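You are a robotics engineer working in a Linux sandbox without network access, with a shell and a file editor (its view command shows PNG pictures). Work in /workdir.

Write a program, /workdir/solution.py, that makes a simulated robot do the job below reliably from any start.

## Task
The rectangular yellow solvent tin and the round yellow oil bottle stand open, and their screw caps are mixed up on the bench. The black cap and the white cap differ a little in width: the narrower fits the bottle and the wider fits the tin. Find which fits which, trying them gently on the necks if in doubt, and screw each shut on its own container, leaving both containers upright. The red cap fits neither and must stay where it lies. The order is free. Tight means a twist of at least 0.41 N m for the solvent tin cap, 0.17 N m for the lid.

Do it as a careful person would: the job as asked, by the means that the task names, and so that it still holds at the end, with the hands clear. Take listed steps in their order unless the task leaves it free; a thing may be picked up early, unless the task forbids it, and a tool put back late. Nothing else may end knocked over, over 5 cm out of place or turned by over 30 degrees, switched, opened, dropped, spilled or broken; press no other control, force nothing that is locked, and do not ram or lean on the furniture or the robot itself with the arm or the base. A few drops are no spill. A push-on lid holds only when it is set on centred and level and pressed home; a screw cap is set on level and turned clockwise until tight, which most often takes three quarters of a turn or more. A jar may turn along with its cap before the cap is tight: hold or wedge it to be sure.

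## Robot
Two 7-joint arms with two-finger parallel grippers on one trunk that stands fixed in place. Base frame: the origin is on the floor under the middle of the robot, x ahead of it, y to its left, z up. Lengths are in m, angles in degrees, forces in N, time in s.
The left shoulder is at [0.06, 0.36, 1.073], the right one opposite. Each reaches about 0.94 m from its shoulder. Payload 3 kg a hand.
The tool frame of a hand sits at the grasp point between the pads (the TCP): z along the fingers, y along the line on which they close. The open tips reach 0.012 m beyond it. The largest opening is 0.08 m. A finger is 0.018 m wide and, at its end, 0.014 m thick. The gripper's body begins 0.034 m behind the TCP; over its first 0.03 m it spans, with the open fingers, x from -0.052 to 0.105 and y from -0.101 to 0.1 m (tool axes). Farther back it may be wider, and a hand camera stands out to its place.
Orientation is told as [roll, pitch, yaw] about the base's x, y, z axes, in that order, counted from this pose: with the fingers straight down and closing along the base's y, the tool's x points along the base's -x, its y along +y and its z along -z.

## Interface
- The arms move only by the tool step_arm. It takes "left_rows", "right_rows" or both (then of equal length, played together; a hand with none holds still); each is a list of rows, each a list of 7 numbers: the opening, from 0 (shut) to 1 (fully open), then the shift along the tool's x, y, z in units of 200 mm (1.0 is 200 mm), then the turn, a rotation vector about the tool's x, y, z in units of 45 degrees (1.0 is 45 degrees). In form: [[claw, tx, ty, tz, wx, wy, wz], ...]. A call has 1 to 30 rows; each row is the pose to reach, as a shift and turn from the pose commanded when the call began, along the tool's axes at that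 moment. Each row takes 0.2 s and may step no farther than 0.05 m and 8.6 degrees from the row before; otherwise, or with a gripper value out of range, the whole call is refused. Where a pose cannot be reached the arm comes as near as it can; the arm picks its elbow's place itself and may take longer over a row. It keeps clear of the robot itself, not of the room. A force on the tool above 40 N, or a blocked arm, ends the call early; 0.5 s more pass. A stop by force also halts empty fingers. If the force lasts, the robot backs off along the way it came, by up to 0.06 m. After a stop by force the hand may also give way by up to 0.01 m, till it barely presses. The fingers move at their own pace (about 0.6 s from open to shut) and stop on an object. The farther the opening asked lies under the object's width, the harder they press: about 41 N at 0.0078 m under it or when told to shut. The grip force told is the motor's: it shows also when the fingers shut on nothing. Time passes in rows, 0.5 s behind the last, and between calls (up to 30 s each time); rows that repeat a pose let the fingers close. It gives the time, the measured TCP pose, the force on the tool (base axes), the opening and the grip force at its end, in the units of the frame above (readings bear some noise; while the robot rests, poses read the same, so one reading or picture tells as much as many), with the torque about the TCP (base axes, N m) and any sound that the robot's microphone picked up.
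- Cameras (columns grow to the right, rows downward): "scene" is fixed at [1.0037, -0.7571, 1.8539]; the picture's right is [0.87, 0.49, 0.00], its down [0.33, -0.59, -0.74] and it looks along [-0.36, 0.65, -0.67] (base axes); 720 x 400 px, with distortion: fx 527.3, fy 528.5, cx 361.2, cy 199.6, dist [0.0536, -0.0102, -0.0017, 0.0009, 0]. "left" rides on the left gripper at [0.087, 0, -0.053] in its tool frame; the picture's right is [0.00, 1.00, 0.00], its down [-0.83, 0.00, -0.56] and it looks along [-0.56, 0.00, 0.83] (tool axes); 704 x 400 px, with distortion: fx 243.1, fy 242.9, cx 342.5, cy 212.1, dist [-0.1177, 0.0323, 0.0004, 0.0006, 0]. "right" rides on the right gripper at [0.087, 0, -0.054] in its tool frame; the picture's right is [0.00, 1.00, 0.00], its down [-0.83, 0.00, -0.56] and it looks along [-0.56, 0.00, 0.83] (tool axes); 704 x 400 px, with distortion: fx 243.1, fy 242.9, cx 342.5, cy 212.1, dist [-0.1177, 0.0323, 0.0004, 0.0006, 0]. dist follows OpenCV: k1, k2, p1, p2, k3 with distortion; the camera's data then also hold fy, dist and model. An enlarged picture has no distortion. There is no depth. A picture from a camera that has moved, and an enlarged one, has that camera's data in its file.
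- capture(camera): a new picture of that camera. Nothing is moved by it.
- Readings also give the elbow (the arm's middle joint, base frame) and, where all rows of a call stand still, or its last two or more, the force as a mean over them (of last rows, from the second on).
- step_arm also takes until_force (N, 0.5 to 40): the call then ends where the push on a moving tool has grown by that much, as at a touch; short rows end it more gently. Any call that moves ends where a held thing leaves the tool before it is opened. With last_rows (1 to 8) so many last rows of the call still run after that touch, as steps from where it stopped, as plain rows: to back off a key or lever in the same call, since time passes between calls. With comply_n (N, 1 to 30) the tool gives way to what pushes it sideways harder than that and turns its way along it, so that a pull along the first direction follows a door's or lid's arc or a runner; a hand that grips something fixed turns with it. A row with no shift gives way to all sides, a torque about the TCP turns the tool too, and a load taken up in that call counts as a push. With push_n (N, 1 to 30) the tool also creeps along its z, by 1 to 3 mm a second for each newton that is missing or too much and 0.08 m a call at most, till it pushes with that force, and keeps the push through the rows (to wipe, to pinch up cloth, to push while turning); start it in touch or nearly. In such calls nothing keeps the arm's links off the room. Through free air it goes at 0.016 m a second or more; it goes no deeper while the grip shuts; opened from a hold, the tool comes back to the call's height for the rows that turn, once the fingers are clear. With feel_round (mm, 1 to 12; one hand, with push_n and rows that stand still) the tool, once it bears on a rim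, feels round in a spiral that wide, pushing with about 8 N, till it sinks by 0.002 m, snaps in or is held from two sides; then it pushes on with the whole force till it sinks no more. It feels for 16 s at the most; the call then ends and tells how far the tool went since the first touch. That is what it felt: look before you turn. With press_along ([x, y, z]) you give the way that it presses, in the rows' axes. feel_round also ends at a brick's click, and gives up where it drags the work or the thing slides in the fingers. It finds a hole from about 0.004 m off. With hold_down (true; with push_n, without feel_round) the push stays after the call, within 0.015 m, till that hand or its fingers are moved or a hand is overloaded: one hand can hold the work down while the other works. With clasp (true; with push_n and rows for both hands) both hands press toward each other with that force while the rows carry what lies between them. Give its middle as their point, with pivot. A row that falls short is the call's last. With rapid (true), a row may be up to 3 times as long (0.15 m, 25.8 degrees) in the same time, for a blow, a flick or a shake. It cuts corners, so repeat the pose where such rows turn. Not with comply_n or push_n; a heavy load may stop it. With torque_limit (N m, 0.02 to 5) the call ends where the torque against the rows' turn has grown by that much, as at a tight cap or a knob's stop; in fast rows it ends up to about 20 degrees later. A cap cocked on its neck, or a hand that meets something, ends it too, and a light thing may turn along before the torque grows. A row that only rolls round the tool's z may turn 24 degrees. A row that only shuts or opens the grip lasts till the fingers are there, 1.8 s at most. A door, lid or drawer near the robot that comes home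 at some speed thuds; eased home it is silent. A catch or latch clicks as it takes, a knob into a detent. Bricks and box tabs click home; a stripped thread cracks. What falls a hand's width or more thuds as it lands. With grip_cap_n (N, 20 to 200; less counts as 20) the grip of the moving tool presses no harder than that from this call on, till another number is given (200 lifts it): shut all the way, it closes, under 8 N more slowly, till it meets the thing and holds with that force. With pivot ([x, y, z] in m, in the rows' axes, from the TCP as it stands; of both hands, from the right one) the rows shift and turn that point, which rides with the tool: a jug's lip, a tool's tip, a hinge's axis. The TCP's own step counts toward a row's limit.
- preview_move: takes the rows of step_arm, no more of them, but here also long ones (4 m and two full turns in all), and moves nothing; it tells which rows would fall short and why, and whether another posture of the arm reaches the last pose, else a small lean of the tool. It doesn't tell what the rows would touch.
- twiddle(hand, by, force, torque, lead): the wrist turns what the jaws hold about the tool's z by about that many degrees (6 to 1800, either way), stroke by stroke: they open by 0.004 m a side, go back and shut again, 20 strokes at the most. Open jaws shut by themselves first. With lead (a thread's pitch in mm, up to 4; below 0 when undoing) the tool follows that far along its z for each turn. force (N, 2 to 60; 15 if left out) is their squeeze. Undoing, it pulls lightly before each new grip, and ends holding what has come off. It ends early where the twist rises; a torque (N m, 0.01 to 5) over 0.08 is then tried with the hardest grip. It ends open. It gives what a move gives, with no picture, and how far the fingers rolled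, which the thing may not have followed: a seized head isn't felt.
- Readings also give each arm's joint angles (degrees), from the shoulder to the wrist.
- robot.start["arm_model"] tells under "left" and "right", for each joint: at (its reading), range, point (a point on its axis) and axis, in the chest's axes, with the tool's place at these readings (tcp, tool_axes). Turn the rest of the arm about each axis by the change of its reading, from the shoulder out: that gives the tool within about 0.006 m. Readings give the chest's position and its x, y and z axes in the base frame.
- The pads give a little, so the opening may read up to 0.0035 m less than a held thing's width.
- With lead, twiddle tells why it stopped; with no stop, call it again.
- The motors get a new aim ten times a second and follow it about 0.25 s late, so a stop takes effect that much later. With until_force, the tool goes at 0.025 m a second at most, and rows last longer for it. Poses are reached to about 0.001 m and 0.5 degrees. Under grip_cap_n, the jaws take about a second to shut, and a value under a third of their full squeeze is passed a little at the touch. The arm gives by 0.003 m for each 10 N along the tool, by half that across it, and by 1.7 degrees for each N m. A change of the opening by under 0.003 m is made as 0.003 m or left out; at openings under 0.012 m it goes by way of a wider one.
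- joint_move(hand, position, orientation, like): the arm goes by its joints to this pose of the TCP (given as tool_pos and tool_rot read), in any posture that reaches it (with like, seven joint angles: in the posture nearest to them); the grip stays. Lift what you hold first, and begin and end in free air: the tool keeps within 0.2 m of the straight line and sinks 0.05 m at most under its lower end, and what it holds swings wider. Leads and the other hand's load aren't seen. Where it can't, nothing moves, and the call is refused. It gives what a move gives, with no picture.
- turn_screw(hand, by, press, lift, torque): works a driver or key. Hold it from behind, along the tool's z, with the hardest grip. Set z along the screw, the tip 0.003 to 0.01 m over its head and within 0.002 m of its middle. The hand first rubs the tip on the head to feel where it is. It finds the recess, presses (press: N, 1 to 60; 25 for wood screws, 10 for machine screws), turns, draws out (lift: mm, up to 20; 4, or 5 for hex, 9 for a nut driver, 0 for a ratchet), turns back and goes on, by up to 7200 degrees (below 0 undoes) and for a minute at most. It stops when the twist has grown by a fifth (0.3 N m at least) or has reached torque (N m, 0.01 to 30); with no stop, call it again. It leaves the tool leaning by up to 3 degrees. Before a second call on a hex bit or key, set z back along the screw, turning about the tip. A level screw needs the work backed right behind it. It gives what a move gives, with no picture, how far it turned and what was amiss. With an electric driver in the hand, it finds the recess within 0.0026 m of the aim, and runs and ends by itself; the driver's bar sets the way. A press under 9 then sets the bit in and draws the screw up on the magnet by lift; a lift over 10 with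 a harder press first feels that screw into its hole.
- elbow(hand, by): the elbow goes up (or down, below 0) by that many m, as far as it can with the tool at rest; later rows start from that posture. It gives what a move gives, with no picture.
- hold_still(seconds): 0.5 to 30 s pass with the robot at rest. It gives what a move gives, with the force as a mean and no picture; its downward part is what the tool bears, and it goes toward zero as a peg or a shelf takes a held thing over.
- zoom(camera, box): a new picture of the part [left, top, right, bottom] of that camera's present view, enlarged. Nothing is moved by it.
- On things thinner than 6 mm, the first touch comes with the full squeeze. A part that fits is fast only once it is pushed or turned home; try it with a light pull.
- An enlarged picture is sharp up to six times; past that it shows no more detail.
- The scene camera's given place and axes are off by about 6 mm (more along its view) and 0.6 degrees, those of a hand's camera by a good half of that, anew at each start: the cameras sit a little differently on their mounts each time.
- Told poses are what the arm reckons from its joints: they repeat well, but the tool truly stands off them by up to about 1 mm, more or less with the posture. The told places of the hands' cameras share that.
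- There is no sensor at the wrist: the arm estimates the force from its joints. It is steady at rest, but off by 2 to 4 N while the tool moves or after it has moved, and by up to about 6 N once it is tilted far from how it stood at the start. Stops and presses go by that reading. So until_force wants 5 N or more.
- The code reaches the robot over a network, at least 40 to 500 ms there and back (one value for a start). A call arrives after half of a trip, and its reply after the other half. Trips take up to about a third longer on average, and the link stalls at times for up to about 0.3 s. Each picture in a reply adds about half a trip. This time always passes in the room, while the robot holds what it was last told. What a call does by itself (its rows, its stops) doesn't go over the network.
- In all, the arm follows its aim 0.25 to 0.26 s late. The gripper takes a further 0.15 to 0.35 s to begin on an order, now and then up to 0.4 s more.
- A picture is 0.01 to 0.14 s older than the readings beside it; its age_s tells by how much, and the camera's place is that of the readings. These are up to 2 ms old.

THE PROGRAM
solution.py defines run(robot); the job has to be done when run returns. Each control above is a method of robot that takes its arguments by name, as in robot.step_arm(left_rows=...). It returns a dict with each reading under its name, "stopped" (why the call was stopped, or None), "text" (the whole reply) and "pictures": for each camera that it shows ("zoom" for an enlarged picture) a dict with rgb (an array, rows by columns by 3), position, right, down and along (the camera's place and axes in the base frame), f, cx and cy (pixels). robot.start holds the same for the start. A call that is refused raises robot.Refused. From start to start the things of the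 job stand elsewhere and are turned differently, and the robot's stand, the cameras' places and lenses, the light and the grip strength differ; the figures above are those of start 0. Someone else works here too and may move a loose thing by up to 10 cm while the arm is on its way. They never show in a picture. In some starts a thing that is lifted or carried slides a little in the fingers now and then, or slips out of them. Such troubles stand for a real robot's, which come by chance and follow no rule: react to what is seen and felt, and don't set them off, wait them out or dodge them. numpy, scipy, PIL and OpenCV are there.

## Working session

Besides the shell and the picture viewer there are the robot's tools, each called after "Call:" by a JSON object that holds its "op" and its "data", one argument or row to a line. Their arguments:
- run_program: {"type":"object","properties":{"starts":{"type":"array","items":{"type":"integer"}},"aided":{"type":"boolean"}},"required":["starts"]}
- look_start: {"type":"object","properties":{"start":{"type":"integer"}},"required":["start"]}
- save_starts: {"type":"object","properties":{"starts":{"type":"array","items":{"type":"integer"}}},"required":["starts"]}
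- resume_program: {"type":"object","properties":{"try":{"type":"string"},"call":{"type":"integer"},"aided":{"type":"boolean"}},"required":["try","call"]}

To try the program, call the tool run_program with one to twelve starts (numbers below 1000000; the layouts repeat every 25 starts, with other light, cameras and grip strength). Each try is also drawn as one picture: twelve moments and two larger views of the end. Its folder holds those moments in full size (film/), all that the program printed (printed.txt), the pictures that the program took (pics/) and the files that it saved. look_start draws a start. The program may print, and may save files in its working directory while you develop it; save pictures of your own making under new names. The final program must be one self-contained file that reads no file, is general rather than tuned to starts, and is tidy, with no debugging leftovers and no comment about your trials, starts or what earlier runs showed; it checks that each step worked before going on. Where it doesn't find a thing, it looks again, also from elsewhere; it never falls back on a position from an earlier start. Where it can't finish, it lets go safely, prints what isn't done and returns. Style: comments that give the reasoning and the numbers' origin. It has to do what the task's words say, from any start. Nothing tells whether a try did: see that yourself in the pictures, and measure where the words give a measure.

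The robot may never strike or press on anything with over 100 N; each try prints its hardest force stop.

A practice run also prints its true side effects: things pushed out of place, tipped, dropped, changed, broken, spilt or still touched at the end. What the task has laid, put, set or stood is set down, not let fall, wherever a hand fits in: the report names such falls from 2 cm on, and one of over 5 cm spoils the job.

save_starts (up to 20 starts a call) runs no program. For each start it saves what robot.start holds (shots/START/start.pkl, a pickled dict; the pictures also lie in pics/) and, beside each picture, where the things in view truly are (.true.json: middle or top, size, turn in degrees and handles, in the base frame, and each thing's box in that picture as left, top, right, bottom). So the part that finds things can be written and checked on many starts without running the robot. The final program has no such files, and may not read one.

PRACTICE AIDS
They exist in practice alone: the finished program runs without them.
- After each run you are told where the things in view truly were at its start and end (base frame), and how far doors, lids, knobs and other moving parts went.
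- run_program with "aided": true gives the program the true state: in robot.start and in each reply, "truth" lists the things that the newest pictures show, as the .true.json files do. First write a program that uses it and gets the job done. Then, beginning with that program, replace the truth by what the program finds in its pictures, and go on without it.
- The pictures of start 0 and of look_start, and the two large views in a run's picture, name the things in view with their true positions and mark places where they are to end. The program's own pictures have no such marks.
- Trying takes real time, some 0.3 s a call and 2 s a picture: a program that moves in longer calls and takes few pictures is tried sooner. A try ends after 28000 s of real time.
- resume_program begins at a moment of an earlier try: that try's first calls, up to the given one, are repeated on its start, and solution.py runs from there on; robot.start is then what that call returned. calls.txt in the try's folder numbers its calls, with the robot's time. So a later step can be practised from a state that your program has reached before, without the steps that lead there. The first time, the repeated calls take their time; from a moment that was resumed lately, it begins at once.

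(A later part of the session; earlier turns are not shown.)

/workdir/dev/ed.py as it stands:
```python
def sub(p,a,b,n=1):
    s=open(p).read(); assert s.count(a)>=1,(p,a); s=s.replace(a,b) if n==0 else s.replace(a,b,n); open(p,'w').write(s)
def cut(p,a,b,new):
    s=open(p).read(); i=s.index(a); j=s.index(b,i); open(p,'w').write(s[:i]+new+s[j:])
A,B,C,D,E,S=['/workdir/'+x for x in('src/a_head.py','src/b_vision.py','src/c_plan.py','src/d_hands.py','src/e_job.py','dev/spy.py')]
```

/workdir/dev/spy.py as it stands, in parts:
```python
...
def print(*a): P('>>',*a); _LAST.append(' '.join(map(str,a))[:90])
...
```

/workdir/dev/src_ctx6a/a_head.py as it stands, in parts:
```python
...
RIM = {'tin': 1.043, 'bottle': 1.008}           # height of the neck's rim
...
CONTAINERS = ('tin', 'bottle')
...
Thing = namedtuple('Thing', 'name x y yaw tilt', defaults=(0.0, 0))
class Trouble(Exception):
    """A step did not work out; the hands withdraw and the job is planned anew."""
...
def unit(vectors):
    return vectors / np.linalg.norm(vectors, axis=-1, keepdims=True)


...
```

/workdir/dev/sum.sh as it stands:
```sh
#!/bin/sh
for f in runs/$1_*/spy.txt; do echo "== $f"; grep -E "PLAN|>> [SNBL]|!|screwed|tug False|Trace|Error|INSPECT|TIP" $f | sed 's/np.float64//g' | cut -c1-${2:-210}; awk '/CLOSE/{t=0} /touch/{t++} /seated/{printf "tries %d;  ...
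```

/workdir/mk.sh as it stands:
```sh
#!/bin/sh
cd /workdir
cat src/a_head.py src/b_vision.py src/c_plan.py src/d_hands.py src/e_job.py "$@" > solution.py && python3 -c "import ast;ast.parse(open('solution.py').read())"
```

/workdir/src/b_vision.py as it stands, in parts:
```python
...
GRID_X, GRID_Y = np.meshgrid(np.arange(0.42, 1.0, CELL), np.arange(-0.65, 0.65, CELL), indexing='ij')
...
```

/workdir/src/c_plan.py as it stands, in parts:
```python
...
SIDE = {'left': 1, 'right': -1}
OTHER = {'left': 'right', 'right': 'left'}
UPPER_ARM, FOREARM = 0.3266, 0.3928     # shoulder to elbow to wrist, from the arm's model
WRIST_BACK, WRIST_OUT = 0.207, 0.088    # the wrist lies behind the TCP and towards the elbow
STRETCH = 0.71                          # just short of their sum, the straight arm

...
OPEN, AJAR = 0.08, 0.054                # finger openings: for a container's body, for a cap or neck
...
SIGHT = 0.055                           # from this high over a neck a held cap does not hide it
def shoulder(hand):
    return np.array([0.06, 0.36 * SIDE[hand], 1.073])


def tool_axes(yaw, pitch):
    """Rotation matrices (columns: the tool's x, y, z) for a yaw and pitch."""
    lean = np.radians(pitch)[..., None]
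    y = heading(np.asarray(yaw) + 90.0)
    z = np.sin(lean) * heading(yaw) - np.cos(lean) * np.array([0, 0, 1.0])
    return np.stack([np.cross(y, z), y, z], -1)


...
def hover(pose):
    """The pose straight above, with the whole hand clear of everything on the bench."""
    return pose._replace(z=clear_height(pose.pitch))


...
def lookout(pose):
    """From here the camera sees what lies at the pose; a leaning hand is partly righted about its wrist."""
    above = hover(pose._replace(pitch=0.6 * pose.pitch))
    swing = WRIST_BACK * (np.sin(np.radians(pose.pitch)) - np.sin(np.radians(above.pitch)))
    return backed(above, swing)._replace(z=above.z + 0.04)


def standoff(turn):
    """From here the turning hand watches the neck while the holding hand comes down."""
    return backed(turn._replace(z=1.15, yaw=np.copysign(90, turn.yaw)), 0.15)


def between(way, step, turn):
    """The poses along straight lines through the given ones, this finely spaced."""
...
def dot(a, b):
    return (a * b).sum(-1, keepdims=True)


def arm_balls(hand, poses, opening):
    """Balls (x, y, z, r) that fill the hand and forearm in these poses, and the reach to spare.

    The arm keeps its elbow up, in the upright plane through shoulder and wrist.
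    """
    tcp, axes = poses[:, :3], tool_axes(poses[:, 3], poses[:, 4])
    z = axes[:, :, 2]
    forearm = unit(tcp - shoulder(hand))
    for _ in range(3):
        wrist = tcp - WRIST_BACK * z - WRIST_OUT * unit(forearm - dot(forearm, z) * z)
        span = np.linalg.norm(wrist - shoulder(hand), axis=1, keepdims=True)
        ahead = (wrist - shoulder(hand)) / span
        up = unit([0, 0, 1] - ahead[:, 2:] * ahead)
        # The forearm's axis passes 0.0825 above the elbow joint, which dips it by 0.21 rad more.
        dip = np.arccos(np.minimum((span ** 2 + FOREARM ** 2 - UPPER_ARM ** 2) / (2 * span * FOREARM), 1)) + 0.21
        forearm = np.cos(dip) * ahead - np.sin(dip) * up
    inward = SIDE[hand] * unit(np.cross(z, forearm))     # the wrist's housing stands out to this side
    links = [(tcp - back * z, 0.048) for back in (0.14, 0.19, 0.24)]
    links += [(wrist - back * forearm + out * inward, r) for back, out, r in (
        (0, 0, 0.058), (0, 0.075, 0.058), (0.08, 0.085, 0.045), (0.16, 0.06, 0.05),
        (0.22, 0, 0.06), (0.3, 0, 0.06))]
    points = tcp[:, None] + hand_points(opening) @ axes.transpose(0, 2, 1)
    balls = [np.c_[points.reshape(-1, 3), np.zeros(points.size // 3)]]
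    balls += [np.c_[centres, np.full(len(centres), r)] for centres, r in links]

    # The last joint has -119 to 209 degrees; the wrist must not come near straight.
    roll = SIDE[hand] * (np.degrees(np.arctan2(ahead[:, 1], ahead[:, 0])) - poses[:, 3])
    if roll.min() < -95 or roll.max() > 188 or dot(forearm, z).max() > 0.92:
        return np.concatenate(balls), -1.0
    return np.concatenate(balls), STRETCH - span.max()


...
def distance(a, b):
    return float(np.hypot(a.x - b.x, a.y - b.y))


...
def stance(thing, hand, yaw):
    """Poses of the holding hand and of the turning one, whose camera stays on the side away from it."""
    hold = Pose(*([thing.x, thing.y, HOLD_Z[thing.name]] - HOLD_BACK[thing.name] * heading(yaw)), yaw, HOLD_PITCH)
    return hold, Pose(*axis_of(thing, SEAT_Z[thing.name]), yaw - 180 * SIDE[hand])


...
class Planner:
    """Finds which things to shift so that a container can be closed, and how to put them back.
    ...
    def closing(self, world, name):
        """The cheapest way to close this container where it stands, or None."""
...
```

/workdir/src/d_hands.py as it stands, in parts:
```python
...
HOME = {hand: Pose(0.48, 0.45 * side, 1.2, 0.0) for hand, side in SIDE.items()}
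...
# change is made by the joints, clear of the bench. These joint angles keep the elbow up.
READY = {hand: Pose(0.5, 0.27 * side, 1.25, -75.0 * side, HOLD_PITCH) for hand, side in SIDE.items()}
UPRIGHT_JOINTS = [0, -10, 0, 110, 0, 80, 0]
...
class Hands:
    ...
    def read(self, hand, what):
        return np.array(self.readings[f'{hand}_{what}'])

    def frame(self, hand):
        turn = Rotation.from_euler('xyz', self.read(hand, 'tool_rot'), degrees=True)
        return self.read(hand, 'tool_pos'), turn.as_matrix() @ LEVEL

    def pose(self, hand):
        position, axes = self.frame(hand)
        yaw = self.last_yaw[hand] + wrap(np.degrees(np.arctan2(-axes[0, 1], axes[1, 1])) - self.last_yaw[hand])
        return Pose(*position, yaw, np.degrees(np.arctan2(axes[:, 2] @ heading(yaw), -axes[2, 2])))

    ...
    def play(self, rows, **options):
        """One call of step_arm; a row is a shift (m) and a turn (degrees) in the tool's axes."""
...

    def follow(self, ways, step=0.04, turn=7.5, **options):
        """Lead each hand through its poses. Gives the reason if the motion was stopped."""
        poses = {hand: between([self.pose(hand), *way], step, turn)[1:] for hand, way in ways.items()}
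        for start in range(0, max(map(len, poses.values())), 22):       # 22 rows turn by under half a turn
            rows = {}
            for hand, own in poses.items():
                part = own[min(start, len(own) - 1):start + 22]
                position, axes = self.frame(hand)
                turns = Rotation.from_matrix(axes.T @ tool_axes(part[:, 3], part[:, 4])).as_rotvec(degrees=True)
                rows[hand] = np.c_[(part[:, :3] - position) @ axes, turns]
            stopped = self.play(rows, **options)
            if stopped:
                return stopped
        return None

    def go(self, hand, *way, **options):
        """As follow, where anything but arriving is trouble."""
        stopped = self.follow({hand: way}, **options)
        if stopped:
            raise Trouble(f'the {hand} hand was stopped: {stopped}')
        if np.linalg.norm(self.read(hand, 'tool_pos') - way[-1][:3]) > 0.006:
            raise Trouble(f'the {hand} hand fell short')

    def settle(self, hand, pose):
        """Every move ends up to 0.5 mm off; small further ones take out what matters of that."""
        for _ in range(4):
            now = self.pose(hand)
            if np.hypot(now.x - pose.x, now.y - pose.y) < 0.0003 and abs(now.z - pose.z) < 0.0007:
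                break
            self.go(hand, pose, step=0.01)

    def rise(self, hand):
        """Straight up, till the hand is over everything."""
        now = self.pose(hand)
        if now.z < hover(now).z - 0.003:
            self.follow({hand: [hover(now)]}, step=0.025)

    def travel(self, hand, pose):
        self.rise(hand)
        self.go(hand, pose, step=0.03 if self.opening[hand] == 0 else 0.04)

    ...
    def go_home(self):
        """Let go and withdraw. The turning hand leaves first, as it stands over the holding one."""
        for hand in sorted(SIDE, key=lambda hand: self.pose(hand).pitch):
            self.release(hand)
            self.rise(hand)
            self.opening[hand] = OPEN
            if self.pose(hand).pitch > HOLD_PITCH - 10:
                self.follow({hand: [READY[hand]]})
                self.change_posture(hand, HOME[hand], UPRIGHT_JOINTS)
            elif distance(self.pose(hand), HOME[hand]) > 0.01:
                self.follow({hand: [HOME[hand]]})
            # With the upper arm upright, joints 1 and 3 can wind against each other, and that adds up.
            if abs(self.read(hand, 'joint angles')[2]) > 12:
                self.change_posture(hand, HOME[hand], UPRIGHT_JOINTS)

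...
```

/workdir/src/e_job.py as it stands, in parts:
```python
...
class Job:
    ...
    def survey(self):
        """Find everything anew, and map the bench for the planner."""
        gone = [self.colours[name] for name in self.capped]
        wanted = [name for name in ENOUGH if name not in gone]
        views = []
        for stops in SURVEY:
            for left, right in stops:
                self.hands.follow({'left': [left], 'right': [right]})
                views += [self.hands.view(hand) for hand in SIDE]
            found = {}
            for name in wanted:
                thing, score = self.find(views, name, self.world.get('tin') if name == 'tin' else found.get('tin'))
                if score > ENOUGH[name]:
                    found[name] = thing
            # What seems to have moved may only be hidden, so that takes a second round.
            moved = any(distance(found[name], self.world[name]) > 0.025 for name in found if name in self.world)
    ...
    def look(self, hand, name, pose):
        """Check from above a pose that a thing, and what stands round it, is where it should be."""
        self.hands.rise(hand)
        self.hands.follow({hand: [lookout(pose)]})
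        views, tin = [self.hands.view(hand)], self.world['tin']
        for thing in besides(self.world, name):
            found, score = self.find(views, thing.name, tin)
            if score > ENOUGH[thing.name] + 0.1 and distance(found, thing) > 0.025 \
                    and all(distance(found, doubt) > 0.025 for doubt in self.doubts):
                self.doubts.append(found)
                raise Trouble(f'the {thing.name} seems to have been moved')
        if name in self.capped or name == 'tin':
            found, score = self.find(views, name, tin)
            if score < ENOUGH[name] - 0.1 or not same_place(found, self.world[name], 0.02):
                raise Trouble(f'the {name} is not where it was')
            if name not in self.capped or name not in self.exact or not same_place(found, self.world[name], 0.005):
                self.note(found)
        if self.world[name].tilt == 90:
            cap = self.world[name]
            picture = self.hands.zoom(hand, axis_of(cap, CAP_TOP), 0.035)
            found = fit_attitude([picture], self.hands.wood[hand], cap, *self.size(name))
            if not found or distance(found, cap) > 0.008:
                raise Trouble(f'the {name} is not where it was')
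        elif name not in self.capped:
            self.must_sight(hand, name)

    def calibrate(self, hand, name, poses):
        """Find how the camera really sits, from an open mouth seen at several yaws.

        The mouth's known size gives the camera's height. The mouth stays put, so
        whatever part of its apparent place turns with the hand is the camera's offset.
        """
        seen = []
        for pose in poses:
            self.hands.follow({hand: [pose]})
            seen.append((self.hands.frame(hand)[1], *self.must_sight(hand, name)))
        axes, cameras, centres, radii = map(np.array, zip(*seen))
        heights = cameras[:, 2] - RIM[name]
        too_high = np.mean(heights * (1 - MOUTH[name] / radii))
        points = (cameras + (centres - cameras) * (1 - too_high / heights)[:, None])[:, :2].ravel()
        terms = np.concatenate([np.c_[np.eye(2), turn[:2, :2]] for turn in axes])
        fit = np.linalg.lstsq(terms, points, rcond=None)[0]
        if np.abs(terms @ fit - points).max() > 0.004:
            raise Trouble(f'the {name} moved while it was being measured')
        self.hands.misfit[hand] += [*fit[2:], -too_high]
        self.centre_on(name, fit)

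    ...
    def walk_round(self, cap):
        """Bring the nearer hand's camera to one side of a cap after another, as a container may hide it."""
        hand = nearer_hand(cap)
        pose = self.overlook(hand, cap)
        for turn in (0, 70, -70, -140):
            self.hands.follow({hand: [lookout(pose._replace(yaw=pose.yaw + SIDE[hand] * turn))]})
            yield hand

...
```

```bash
cd /workdir && cat > /tmp/e6.py <<'EOF'
exec(open('/workdir/dev/ed.py').read())
cut(C,"def arm_balls(hand, poses, opening):","    inward = SIDE[hand]",'''def wrists(hand, poses):
    """The wrist's place and the forearm's direction in these poses.

    The arm keeps its elbow up, in the upright plane through shoulder and wrist.
    """
    tcp, z = poses[:, :3], tool_axes(poses[:, 3], poses[:, 4])[:, :, 2]
    forearm = unit(tcp - shoulder(hand))
    for _ in range(3):
        wrist = tcp - WRIST_BACK * z - WRIST_OUT * unit(forearm - dot(forearm, z) * z)
        span = np.linalg.norm(wrist - shoulder(hand), axis=1, keepdims=True)
        ahead = (wrist - shoulder(hand)) / span
        up = unit([0, 0, 1] - ahead[:, 2:] * ahead)
        # The forearm's axis passes 0.0825 above the elbow joint, which dips it by 0.21 rad more.
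        dip = np.arccos(np.minimum((span ** 2 + FOREARM ** 2 - UPPER_ARM ** 2) / (2 * span * FOREARM), 1)) + 0.21
        forearm = np.cos(dip) * ahead - np.sin(dip) * up
    return wrist, forearm


def within_reach(hand, poses):
    """Poses too far out are drawn in towards the shoulder: an arm that has gone straight may not fold again."""
    poses = poses.copy()
    for _ in range(3):
        line = wrists(hand, poses)[0] - shoulder(hand)
        excess = np.linalg.norm(line, axis=1, keepdims=True) - STRETCH - 0.004
        poses[:, :2] -= np.maximum(excess, 0) * unit(line[:, :2])
    return poses


def arm_balls(hand, poses, opening):
    """Balls (x, y, z, r) that fill the hand and forearm in these poses, and the reach to spare."""
    tcp, axes = poses[:, :3], tool_axes(poses[:, 3], poses[:, 4])
    z = axes[:, :, 2]
    wrist, forearm = wrists(hand, poses)
    line = wrist - shoulder(hand)
''')
sub(C,"np.arctan2(ahead[:, 1], ahead[:, 0])","np.arctan2(line[:, 1], line[:, 0])")
sub(C,"STRETCH - span.max()","STRETCH - np.linalg.norm(line, axis=1).max()")
sub(C,"STRETCH = 0.71                          # just short of their sum, the straight arm","STRETCH = 0.71                          # 9 mm short of their sum, the straight arm")
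cut(D,"    def follow(self, ways,","    def settle(",'''    def follow(self, ways, step=0.04, turn=7.5, **options):
        """Lead each hand through its poses, as far out as it reaches. Gives the reason if that was cut short."""
        poses = {hand: within_reach(hand, between([self.pose(hand), *way], step, turn)[1:])
                 for hand, way in ways.items()}
        for start in range(0, max(map(len, poses.values())), 22):       # 22 rows turn by under half a turn
            parts = {hand: own[min(start, len(own) - 1):start + 22] for hand, own in poses.items()}
            stopped = self.play({hand: self.rows(hand, part) for hand, part in parts.items()}, **options)
            if stopped:
                return stopped
            for hand, part in parts.items():
                if np.any(np.abs(self.rows(hand, part[-1:])) > [0.008] * 3 + [4] * 3):
                    return f'the {hand} hand fell short'
        return None

    def rows(self, hand, poses):
        position, axes = self.frame(hand)
        turns = Rotation.from_matrix(axes.T @ tool_axes(poses[:, 3], poses[:, 4])).as_rotvec(degrees=True)
        return np.c_[(poses[:, :3] - position) @ axes, turns]

    def approach(self, ways, **options):
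        """As follow, where being cut short is trouble."""
        stopped = self.follow(ways, **options)
        if stopped:
            raise Trouble(stopped)

    def go(self, hand, *way, **options):
        """As approach, for one hand that has to get all the way."""
        self.approach({hand: way}, **options)
        if np.linalg.norm(self.read(hand, 'tool_pos') - way[-1][:3]) > 0.006:
            raise Trouble(f'the {hand} hand does not reach that far')

''')
sub(D,"""            self.follow({hand: [hover(now)]}, step=0.025)""","""            self.follow({hand: [hover(now)]}, step=0.025)""")
sub(D,"""            if abs(self.read(hand, 'joint angles')[2]) > 12:""","""            if abs(self.read(hand, 'joint angles')[2]) > 12 or distance(self.pose(hand), HOME[hand]) > 0.01:""")
sub(E,"self.hands.follow({'left': [left], 'right': [right]})","self.hands.approach({'left': [left], 'right': [right]})")
sub(E,"self.hands.follow({hand: [lookout(pose)]})","self.hands.approach({hand: [lookout(pose)]})")
sub(E,"self.hands.follow({hand: [pose]})","self.hands.approach({hand: [pose]})")
sub(E,"self.hands.follow({hand: [lookout(pose._replace(","self.hands.approach({hand: [lookout(pose._replace(")
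sub(E,"""        hands.rise(hand)
        hands.follow({hand: [standoff(turn)]})
""","""        hands.travel(hand, standoff(turn))
""")
EOF
python3 /tmp/e6.py; cat > dev/tp4.py <<'EOF'
import sys
exec(open('dev/tp.py').read().split("if __name__")[0]); exec(open('src/d_hands.py').read())
def balls(h,way,op=OPEN): return arm_balls(h,within_reach(h,between(way,0.03,10)),op)[0]
def g3(a,b): return float((np.linalg.norm(a[:,None,:3]-b[:,:3],axis=2)-a[:,3:]-b[:,3]).min())
np.set_printoptions(precision=0,suppress=True,linewidth=200)
P=Planner(np.ones(GRID_X.shape,bool),0.5,{'tin':'white','bottle':'black'},{},[])
R=[]
for name,x,y,yaw in product(CONTAINERS,np.arange(0.56,0.82,0.04),np.arange(-0.3,0.31,0.04),(55,75,98,-55,-75,-98,125,105,82,-125,-105,-82)):
    if name=='bottle' and yaw!=55: continue
    for only in SIDE:
        P.failures=[]; P.shunned=lambda h,p:h!=only
        c=P.closing({name:Thing(name,x,y,yaw)},name)
        if not c: continue
        h,o=c.hand,OTHER[c.hand]; hold,turn=stance(c.thing,h,c.yaw); over=turn._replace(z=RIM[name]+SIGHT)
        a=g3(balls(h,[HOME[h],lookout(turn),hover(over),over._replace(yaw=turn.yaw+SIDE[h]*120),over,hover(over),standoff(turn)]),balls(o,[READY[o]]))
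        b=g3(balls(h,[standoff(turn)]),balls(o,[READY[o],hover(hold),hold]))
        d=g3(balls(h,[hover(turn),HOME[h]]),balls(o,[hold]))
        s=[np.abs(within_reach(h,np.array([p]))[0]-p).max() for p in (standoff(turn),hover(turn),lookout(turn))]
        R.append((a*1000,b*1000,d*1000,*np.array(s)*1000,name,h,round(x,2),round(y,2),c.yaw))
print(len(R))
for k in range(6):
    for r in sorted(R,key=lambda r:r[k]*(1 if k<3 else -1))[:4]: print(k,np.array(r[:6]),*r[6:])
EOF
python3 dev/tp4.py; cat /tmp/tp_dist.txt | wc -l; grep FAIL /tmp/tp_dist.txt | cut -c1-420
```

```text
844
0 [13. 87. 55.  0.  0.  2.] tin left 0.56 -0.18 75
0 [13. 87. 55.  0.  0.  2.] tin right 0.56 0.18 -75
0 [ 13. 146.  96.   0.   0.   0.] tin left 0.56 -0.22 98
0 [ 13. 146.  96.   0.   0.   0.] tin right 0.56 0.22 -98
1 [58. 70. 56.  0.  0.  0.] tin left 0.56 -0.1 55
1 [89. 70. 56.  0.  0.  0.] tin right 0.56 0.06 -55
1 [58. 70. 56.  0.  0.  0.] tin right 0.56 0.1 -55
1 [62. 70. 56.  0.  0.  0.] tin left 0.6 -0.1 55
2 [20. 83. 52.  0.  0.  0.] bottle left 0.56 -0.18 75
2 [20. 83. 52.  0.  0.  0.] bottle right 0.56 0.18 -75
2 [55. 83. 52.  0.  0.  0.] bottle right 0.56 0.14 -75
2 [55. 83. 52.  0.  0.  0.] bottle left 0.56 -0.14 75
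3 [401.  92.  57.   0.   0.   0.] tin right 0.56 -0.3 -82
3 [445. 143.  96.   0.   0.   0.] tin right 0.56 -0.3 -98
3 [401.  92.  57.   0.   0.   0.] tin right 0.56 -0.3 -98
3 [445. 133.  96.   0.   0.   0.] tin right 0.56 -0.3 -82
4 [21. 83. 52.  0.  0. 11.] bottle left 0.6 -0.18 75
4 [21. 83. 52.  0.  0. 11.] bottle right 0.6 0.18 -75
4 [401.  92.  57.   0.   0.   0.] tin right 0.56 -0.3 -82
4 [445. 143.  96.   0.   0.   0.] tin right 0.56 -0.3 -98
5 [253.  83.  57.   0.   0.  12.] bottle left 0.76 0.06 75
5 [253.  83.  57.   0.   0.  12.] bottle right 0.76 -0.06 -75
5 [177.  83.  53.   0.   0.  11.] bottle left 0.72 -0.02 75
5 [177.  83.  53.   0.   0.  11.] bottle right 0.72 0.02 -75
60
```

```bash
cd /workdir && sed -i 's/READY = {hand: Pose(0.5, 0.27 \* side/READY = {hand: Pose(0.5, 0.33 * side/' src/d_hands.py && python3 dev/tp4.py | head -9; cut -c1-60 /tmp/tp_dist.txt | awk '{print $2}' | sort -n | tail -5 | tr '\n' ' '; grep -c H /tmp/tp_dist.txt; ./mk.sh dev/spy.py
```

```text
844
0 [44. 87. 55.  0.  0.  2.] tin left 0.56 -0.18 75
0 [44. 87. 55.  0.  0.  2.] tin right 0.56 0.18 -75
0 [45. 70. 55.  0.  0.  0.] tin left 0.56 -0.18 55
0 [45. 70. 55.  0.  0.  0.] tin right 0.56 0.18 -55
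1 [105.  70.  56.   0.   0.   0.] tin left 0.56 -0.1 55
1 [140.  70.  56.   0.   0.   0.] tin right 0.56 0.06 -55
1 [105.  70.  56.   0.   0.   0.] tin right 0.56 0.1 -55
1 [113.  70.  56.   0.   0.   0.] tin left 0.6 -0.1 55
50s 61s 66s 77s 77s 10
```

Call:
{"op": "run_program", "data": {
  "starts": [37,62,65,66,69,71,73,76],
  "aided": true
}}

```text
start 37: the program ran to its end; ended at 610 s after 356 calls; force stops 0; side effects: none; picture: runs/043_start37/film.png
truly, at the start (base frame, m): yellow solvent tin middle [0.684, 0.033, 0.951], turned -4.0 degrees; lemon oil bottle middle [0.756, -0.286, 0.934], turned -72.0 degrees; lid middle [0.65, 0.149, 0.868], turned -90.0 degrees; lid middle [0.62, -0.071, 0.871], turned -90.0 degrees; solvent tin cap middle [0.65, -0.271, 0.867], turned -90.0 degrees; small glass jar middle [0.66, -0.4, 0.895], turned -90.0 degrees; brown canvas cloth middle [0.898, 0.223, 0.866], its own corners [[0.865, 0.305, 0.866], [0.85, 0.155, 0.866], [0.928, 0.143, 0.866], [0.942, 0.292, 0.866]], 100% lying open
truly, at the end (base frame, m): yellow solvent tin middle [0.685, 0.033, 0.951], turned -4.0 degrees; lemon oil bottle middle [0.755, -0.285, 0.934], turned -72.0 degrees; small glass jar middle [0.66, -0.4, 0.895], turned -90.0 degrees; lid middle [0.755, -0.285, 1.003], turned -15.0 degrees; spare pickup middle [0.686, -0.499, 0.868], turned -98.0 degrees
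truly, parts that move: soldering station switch turns from -14 (shut) to 14 (open) degrees: -14 at the start, -14 to -14 on the way, -14 at the end; heat dial turns from 0 (shut) to 240 (open) degrees: 0 at the start, 0 to 0 on the way, 0 at the end
0 troubles; Both containers are shut tight and in their places.

start 62: the program ran to its end; ended at 556 s after 333 calls; force stops 0; side effects: none; picture: runs/043_start62/film.png
truly, at the start (base frame, m): yellow solvent tin middle [0.684, 0.033, 0.951], turned -4.0 degrees; lemon oil bottle middle [0.756, -0.286, 0.934], turned -72.0 degrees; lid middle [0.65, 0.149, 0.868], turned -90.0 degrees; small glass jar middle [0.66, -0.4, 0.895], turned -90.0 degrees; solvent tin cap middle [0.65, -0.271, 0.867], turned -90.0 degrees; spare pickup middle [0.686, -0.499, 0.868], turned -98.0 degrees; lid middle [0.62, -0.071, 0.871], turned -90.0 degrees
truly, at the end (base frame, m): yellow solvent tin middle [0.683, 0.035, 0.951], turned -4.0 degrees; lemon oil bottle middle [0.757, -0.285, 0.934], turned -75.0 degrees; small glass jar middle [0.66, -0.4, 0.895], turned -90.0 degrees; lid middle [0.757, -0.285, 1.003], turned -15.0 degrees; spare pickup middle [0.686, -0.499, 0.868], turned -98.0 degrees
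truly, parts that move: soldering station switch turns from -14 (shut) to 14 (open) degrees: -14 at the start, -14 to -14 on the way, -14 at the end; heat dial turns from 0 (shut) to 240 (open) degrees: 0 at the start, 0 to 0 on the way, 0 at the end
0 troubles; Both containers are shut tight and in their places.

start 65: the program ran to its end; ended at 825 s after 381 calls; force stops 0; side effects: none; picture: runs/043_start65/film.png
truly, at the start (base frame, m): yellow solvent tin middle [0.79, 0.102, 0.951], turned -11.0 degrees; lemon oil bottle middle [0.637, -0.351, 0.934], turned 177.0 degrees; solvent tin cap middle [0.7, -0.303, 0.867], turned -90.0 degrees; small glass jar middle [0.71, -0.45, 0.895], turned -90.0 degrees; lid middle [0.67, -0.103, 0.871], turned -90.0 degrees
truly, at the end (base frame, m): yellow solvent tin middle [0.789, 0.102, 0.951], turned -11.0 degrees; lemon oil bottle middle [0.638, -0.351, 0.934], turned 176.0 degrees; lid middle [0.638, -0.351, 1.003], turned -23.0 degrees; small glass jar middle [0.71, -0.45, 0.895], turned -90.0 degrees; spare pickup middle [0.736, -0.549, 0.868], turned -98.0 degrees
truly, parts that move: tilt disc screw turns from 0 (shut) to 360 (open) degrees: 0 at the start, 0 to 0 on the way, 0 at the end
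0 troubles; Both containers are shut tight and in their places.

start 66: the program ran to its end; ended at 759 s after 433 calls; force stops 0; side effects: none; picture: runs/043_start66/film.png
truly, at the start (base frame, m): yellow solvent tin middle [0.787, 0.183, 0.951], turned 60.0 degrees; lemon oil bottle middle [0.812, -0.195, 0.934], turned -117.0 degrees; lid middle [0.72, -0.127, 0.871], turned -90.0 degrees; solvent tin cap middle [0.75, -0.327, 0.867], turned -90.0 degrees; small glass jar middle [0.76, -0.4, 0.895], turned -90.0 degrees
truly, at the end (base frame, m): yellow solvent tin middle [0.787, 0.182, 0.951], turned 61.0 degrees; lemon oil bottle middle [0.813, -0.195, 0.934], turned -120.0 degrees; small glass jar middle [0.76, -0.4, 0.895], turned -90.0 degrees; solvent tin cap middle [0.773, 0.159, 1.042], turned 33.0 degrees
truly, parts that move: third tool chest drawer slides from 0 (shut) to 375 (open) mm: 0 at the start, 0 to 0 on the way, 0 at the end; fourth tool chest drawer slides from 0 (shut) to 375 (open) mm: 0 at the start, 0 to 0 on the way, 0 at the end; tilt disc screw turns from 0 (shut) to 360 (open) degrees: 0 at the start, 0 to 0 on the way, 0 at the end
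0 troubles; Both containers are shut tight and in their places.

start 69: the program ran to its end; ended at 930 s after 440 calls; force stops 0; side effects: none; picture: runs/043_start69/film.png
truly, at the start (base frame, m): yellow solvent tin middle [0.59, 0.038, 0.951], turned 59.0 degrees; lemon oil bottle middle [0.743, -0.243, 0.934], turned 143.0 degrees; lid middle [0.65, 0.135, 0.868], turned -90.0 degrees; small glass jar middle [0.66, -0.35, 0.895], turned -90.0 degrees; solvent tin cap middle [0.65, -0.285, 0.867], turned -90.0 degrees; spare pickup middle [0.686, -0.449, 0.868], turned -98.0 degrees; brown canvas cloth middle [0.898, 0.273, 0.866], its own corners [[0.865, 0.355, 0.866], [0.85, 0.205, 0.866], [0.928, 0.193, 0.866], [0.942, 0.342, 0.866]], 100% lying open; lid middle [0.62, -0.085, 0.871], turned -90.0 degrees; spare pickup middle [0.746, -0.541, 0.868], turned -78.0 degrees
truly, at the end (base frame, m): yellow solvent tin middle [0.591, 0.038, 0.951], turned 58.0 degrees; lemon oil bottle middle [0.746, -0.241, 0.934], turned 146.0 degrees; small glass jar middle [0.66, -0.35, 0.895], turned -90.0 degrees; lid middle [0.746, -0.241, 1.003], turned -27.0 degrees; spare pickup middle [0.686, -0.449, 0.868], turned -98.0 degrees; spare pickup middle [0.746, -0.541, 0.868], turned -78.0 degrees
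truly, parts that move: soldering station switch turns from -14 (shut) to 14 (open) degrees: -14 at the start, -14 to -14 on the way, -14 at the end
0 troubles; Both containers are shut tight and in their places.

start 71: the program ran to its end; ended at 850 s after 378 calls; force stops 0; side effects: none; picture: runs/043_start71/film.png
truly, at the start (base frame, m): yellow solvent tin middle [0.673, 0.38, 0.951], turned -43.0 degrees; lemon oil bottle middle [0.713, -0.047, 0.934], turned 76.0 degrees; lid middle [0.65, 0.293, 0.868], turned -90.0 degrees; solvent tin cap middle [0.65, -0.127, 0.867], turned -90.0 degrees; lid middle [0.62, 0.073, 0.871], turned -90.0 degrees
truly, at the end (base frame, m): yellow solvent tin middle [0.671, 0.38, 0.951], turned -44.0 degrees; lemon oil bottle middle [0.719, -0.023, 0.934], turned 75.0 degrees; solvent tin cap middle [0.651, 0.399, 1.041], turned 31.0 degrees; small glass jar middle [0.66, -0.4, 0.895], turned -90.0 degrees; spare pickup middle [0.685, -0.5, 0.868], turned -98.0 degrees; spare pickup middle [0.745, -0.591, 0.868], turned -78.0 degrees
truly, parts that move: tilt disc screw turns from 0 (shut) to 360 (open) degrees: 0 at the start, 0 to 0 on the way, 0 at the end; tilt disc screw turns from 0 (shut) to 360 (open) degrees: 0 at the start, 0 to 0 on the way, 0 at the end; tilt disc screw turns from 0 (shut) to 360 (open) degrees: 0 at the start, 0 to 0 on the way, 0 at the end
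0 troubles; Both containers are shut tight and in their places.

start 73: the program ran to its end; ended at 728 s after 389 calls; force stops 0; side effects: none; picture: runs/043_start73/film.png
truly, at the start (base frame, m): yellow solvent tin middle [0.724, -0.018, 0.951], turned 52.0 degrees; lemon oil bottle middle [0.774, -0.155, 0.934], turned 168.0 degrees; lid middle [0.7, 0.102, 0.868], turned -90.0 degrees; small glass jar middle [0.71, -0.4, 0.895], turned -90.0 degrees; solvent tin cap middle [0.7, -0.318, 0.867], turned -90.0 degrees
truly, at the end (base frame, m): yellow solvent tin middle [0.723, -0.019, 0.951], turned 52.0 degrees; lemon oil bottle middle [0.768, -0.159, 0.934], turned 166.0 degrees; small glass jar middle [0.71, -0.4, 0.895], turned -90.0 degrees; spare pickup middle [0.735, -0.5, 0.868], turned -98.0 degrees
0 troubles; Both containers are shut tight and in their places.

start 76: the program ran to its end; ended at 653 s after 380 calls; force stops 0; side effects: none; picture: runs/043_start76/film.png
truly, at the start (base frame, m): yellow solvent tin middle [0.655, 0.149, 0.951], turned -113.0 degrees; lemon oil bottle middle [0.809, -0.229, 0.934], turned 131.0 degrees; small glass jar middle [0.71, -0.4, 0.895], turned -90.0 degrees; lid middle [0.67, 0.04, 0.871], turned -90.0 degrees; lid middle [0.7, 0.26, 0.868], turned -90.0 degrees; solvent tin cap middle [0.7, -0.16, 0.867], turned -90.0 degrees
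truly, at the end (base frame, m): yellow solvent tin middle [0.655, 0.148, 0.951], turned -113.0 degrees; lemon oil bottle middle [0.8, -0.223, 0.934], turned 130.0 degrees; solvent tin cap middle [0.666, 0.173, 1.041], turned -43.0 degrees; small glass jar middle [0.71, -0.4, 0.895], turned -90.0 degrees; spare pickup middle [0.735, -0.5, 0.868], turned -98.0 degrees; lid middle [0.8, -0.223, 1.003], turned -62.0 degrees
0 troubles; Both containers are shut tight and in their places.
```

```bash
cd /workdir; dev/sum.sh 043 150 | grep -v "PLAN\|Both cont"; grep -h "joints" runs/043_*/spy.txt | tr -d '[]' | awk '{print $8+0}' | sort -n | head -12 | tr '\n' ' '; echo; grep -h "grip " runs/043_*/spy.txt | awk '$0~/ -1[0-9][0-9]\.[0-9]\]| 1[0-9][0-9]\.[0-9]\] \[/' | cut -c12-110 | head -20; grep -c . /tmp/tp_dist.txt; grep -c FAIL /tmp/tp_dist.txt
```

```text
== runs/043_start37/spy.txt
  278 #162   screwed 280 -1 -2 -10 -7 -12 -12 -0 1 -3 5 4 5 -1 2 6 2 0 -11 26 56 65 75
  534 #314   screwed 290 2 4 5 12 3 7 -6 -5 -1 -7 -10 2 -6 -13 -8 -11 -13 -4 5 22 32 25 39
tries 3; tries 1; 
== runs/043_start62/spy.txt
  244 #145   screwed 280 0 4 13 5 7 3 1 3 5 3 2 3 3 8 8 7 2 5 31 63 64 80
  486 #292   screwed 300 1 -1 -1 1 2 2 -2 -7 -2 -0 0 5 7 2 -2 1 3 -0 10 26 31 18 35 33
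tries 1; tries 1; 
== runs/043_start65/spy.txt
  378 #164   screwed 280 2 4 4 -2 1 4 1 -7 -3 -0 -11 4 -0 -7 10 13 -0 14 17 38 68 64
  672 #312   screwed 280 0 3 10 11 2 -2 2 0 2 -5 -0 3 9 12 -3 -3 6 4 7 23 31 51
tries 1; tries 1; 
== runs/043_start66/spy.txt
  372 #212   screwed 270 5 5 1 15 5 18 -6 3 -3 1 1 -12 -7 -8 -8 -6 1 -7 38 80 94
  640 #370   screwed 290 1 5 -2 8 5 11 1 4 6 -4 1 3 -1 0 3 2 2 9 15 23 27 44 29
tries 7; tries 1; 
== runs/043_start69/spy.txt
  407 #192   screwed 280 1 1 2 2 -1 5 -0 -2 -3 -1 0 -4 1 1 4 0 3 -1 16 22 29 58
  673 #321   screwed 280 -8 -3 -4 -5 -2 -2 7 3 2 4 7 6 8 6 5 9 5 6 22 51 75 73
tries 3; tries 3; 
== runs/043_start71/spy.txt
  410 #179   screwed 290 -3 -1 1 1 -7 -9 -1 -1 -6 4 -8 -0 5 2 1 0 -2 5 3 19 34 47 43
  758 #339   screwed 280 3 3 2 -0 -2 -1 1 -1 2 -3 -8 -9 3 3 5 2 2 2 27 54 75 88
tries 3; tries 3; 
== runs/043_start73/spy.txt
  342 #183   screwed 280 2 -1 7 9 11 13 7 11 13 12 13 6 6 3 0 4 -6 2 25 49 73 121
  605 #324   screwed 290 0 3 2 1 1 12 -3 -4 -9 -5 3 7 4 8 6 0 -2 -6 14 23 25 40 47
tries 3; tries 1; 
== runs/043_start76/spy.txt
  318 #174   screwed 280 4 -7 -2 -8 -21 -13 9 4 2 -7 2 5 -5 3 2 5 -1 -8 22 55 69 99
  536 #313   screwed 290 -4 -1 -5 -5 -11 1 8 6 -3 1 -3 -2 -3 -5 -12 -3 -5 -2 5 17 25 43 41
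tries 1; tries 3; 
40 40 40 42 43 44 46 49 50 50 51 52 
  grip left 0.0612 [  -8.9   17.    25.4  125.5   96.    50.5 -139.6] [ 22.7  35.  135.3]
   grip right 0.0614 [ -12.5   18.6   20.4  126.4   92.2   55.9 -142.2] [ 23.6 -36.9 134.8]
   grip right 0.0612 [ -12.5   18.2   20.7  126.8   92.1   55.6 -141.7] [ 23.4 -36.9 134.9]
   grip left 0.061 [  -6.9   22.4   27.1  118.4   96.3   45.6 -138.1] [ 25.2  34.5 133.7]
   grip right 0.0613 [  -2.1   27.6   31.7  114.   123.9   30.4 -154.5] [ 27.  -32.4 132.1]
  grip left 0.0612 [   9.3   41.2    7.    65.4   -4.9   73.8 -105.2] [ 32.4  30.7 125.7]
   grip left 0.0611 [  -2.6   36.7   24.6   97.7   74.3   54.5 -126.2] [ 31.   33.7 128.1]
   grip right 0.0601 [  -2.9   34.8   29.2  104.5   92.8   38.9 -135.6] [ 30.1 -33.2 129.2]
   grip right 0.061 [ -12.6   15.6   20.7  130.4   93.3   56.5 -142.9] [ 22.2 -36.6 135.6]
   grip left 0.0612 [  -2.7   34.9   22.    99.6   75.    57.3 -126.9] [ 30.5  34.1 128.9]
   grip right 0.0598 [  -1.6   41.6   21.4   91.8   72.1   56.8 -125.3] [ 32.8 -33.7 125.8]
   grip right 0.0612 [  14.9   56.6   40.3   72.9   72.3   17.5 -116.1] [ 33.5 -23.2 119.4]
  grip left 0.0612 [  -5.6   25.1   28.3  115.1   95.9   43.1 -136.8] [ 26.2  34.1 132.9]
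   grip right 0.0598 [  -5.8   23.3   30.   120.1  119.9   35.2 -151.9] [ 25.4 -33.8 133.5]
   grip right 0.0614 [  -8.9   23.9   22.9  119.1   92.9   50.6 -139.1] [ 26.  -35.9 133.1]
60
0
```

```bash
cd /workdir && for r in 036 037 043; do echo $r; grep -H "grip " runs/${r}_*/spy.txt | sed 's/.*start//; s/\/spy.txt:.*grip/ /' | tr -d '[]' | awk '$10<-110 && $8>60 {print}' | sort -k9 -n | head -4; done
```

```text
036
49  right 0.0612   15.    57.3   34.3   66.8   83.2   11.2 -118.9  34.  -23.7 118.6
49  right 0.0602   11.8   46.6   27.8   85.    89.4   29.  -127.5  32.6 -26.5 123.7
48  left 0.0612   16.5   60.4   26.8   62.6   71.    29.8 -110.2  34.8  23.6 116.5
46  right 0.0595    2.6   30.8   21.9  106.9  113.2   33.4 -143.9  28.6 -31.9 130.5
037
58  right 0.0613   12.    50.8   31.    77.6  104.2   15.4 -137.1  33.4 -25.8 121.8
52  right 0.0612   14.9   54.4   27.    69.8   75.7   28.9 -113.1  34.  -24.7 119.7
52  right 0.0614    7.4   34.4   27.   103.7  101.8   34.4 -139.   29.2 -29.2 129.2
55  left 0.0611    6.9   33.1   23.2  101.7   96.2   37.9 -132.6  29.1  29.9 129.6
043
71  right 0.0612   14.9   56.6   40.3   72.9   72.3   17.5 -116.1  33.5 -23.2 119.4
65  right 0.0613   -2.1   27.6   31.7  114.   123.9   30.4 -154.5  27.  -32.4 132.1
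76  right 0.061    4.    45.2   30.5   86.1   81.4   32.5 -123.   33.1 -29.9 124.5
73  right 0.0598   -5.8   23.3   30.   120.1  119.9   35.2 -151.9  25.4 -33.8 133.5
```

```bash
cd /workdir && ./mk.sh && awk 'length>120{print FILENAME":"FNR": "length": "$0}' src/*.py; python3 - <<'EOF'
import ast,re,collections
s=open('/workdir/solution.py').read(); t=ast.parse(s)
defs=set()
for n in ast.walk(t):
    if isinstance(n,(ast.FunctionDef,ast.ClassDef)): defs.add(n.name)
    if isinstance(n,ast.Name) and isinstance(n.ctx,ast.Store): defs.add(n.id)
    if isinstance(n,ast.Attribute) and isinstance(n.ctx,ast.Store): defs.add(n.attr)
    if isinstance(n,ast.alias): defs.add(n.asname or n.name)
loads=collections.Counter()
for n in ast.walk(t):
    if isinstance(n,ast.Name) and isinstance(n.ctx,ast.Load): loads[n.id]+=1
    if isinstance(n,ast.Attribute) and isinstance(n.ctx,ast.Load): loads[n.attr]+=1
print([d for d in defs if not loads[d]])
for f in ast.walk(t):
    if isinstance(f,ast.FunctionDef):
        st={n.id for n in ast.walk(f) if isinstance(n,ast.Name) and isinstance(n.ctx,ast.Store)}|{a.arg for a in f.args.args}
        ld={n.id for n in ast.walk(f) if isinstance(n,ast.Name) and isinstance(n.ctx,ast.Load)}
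        if st-ld-{'_'}: print(f.name,st-ld-{'_'})
print(len(s.split('\n')))
EOF
```

```text
src/b_vision.py:198: 121:         bare |= (box_distance(dx, dy, thing.yaw, TIN_HALF) if thing.name == 'tin' else np.hypot(dx, dy) - radius) < 0.012
src/c_plan.py:169: 122:         return [(a, 0, 0.0305) for a in (-0.025, 0, 0.025)] + list(product((-0.0455, 0.0455), (-0.0205, 0.0205), [0.011]))
src/c_plan.py:303: 121:             pinch = Pose(*axis_of(thing, PINCH_Z[thing.name] + 0.002 * bool(pitch) + 0.001 * bool(thing.tilt)), 0, pitch)
src/c_plan.py:419: 123:             return sorted(islice(filter(None, shifts), 4), key=lambda shift: shift.cost + self.bother(now, shift.goal))[:1]
src/c_plan.py:422: 126:         orders = [blockers + own for blockers in ((), (near,), (far,), (near, far), (far, near)) for own in ((), (cap.name,))]
src/d_hands.py:48: 130:             options[hand + '_rows'] = np.c_[np.full(count, self.opening[hand] / OPEN), own[:, :3] / 0.2, own[:, 3:] / 45].tolist()
src/e_job.py:74: 127:         missing = [name for name in wanted if name not in found and (name in CONTAINERS or name != 'red' and not self.colours)]
['_', 'run']
overlook {'self'}
1616
```

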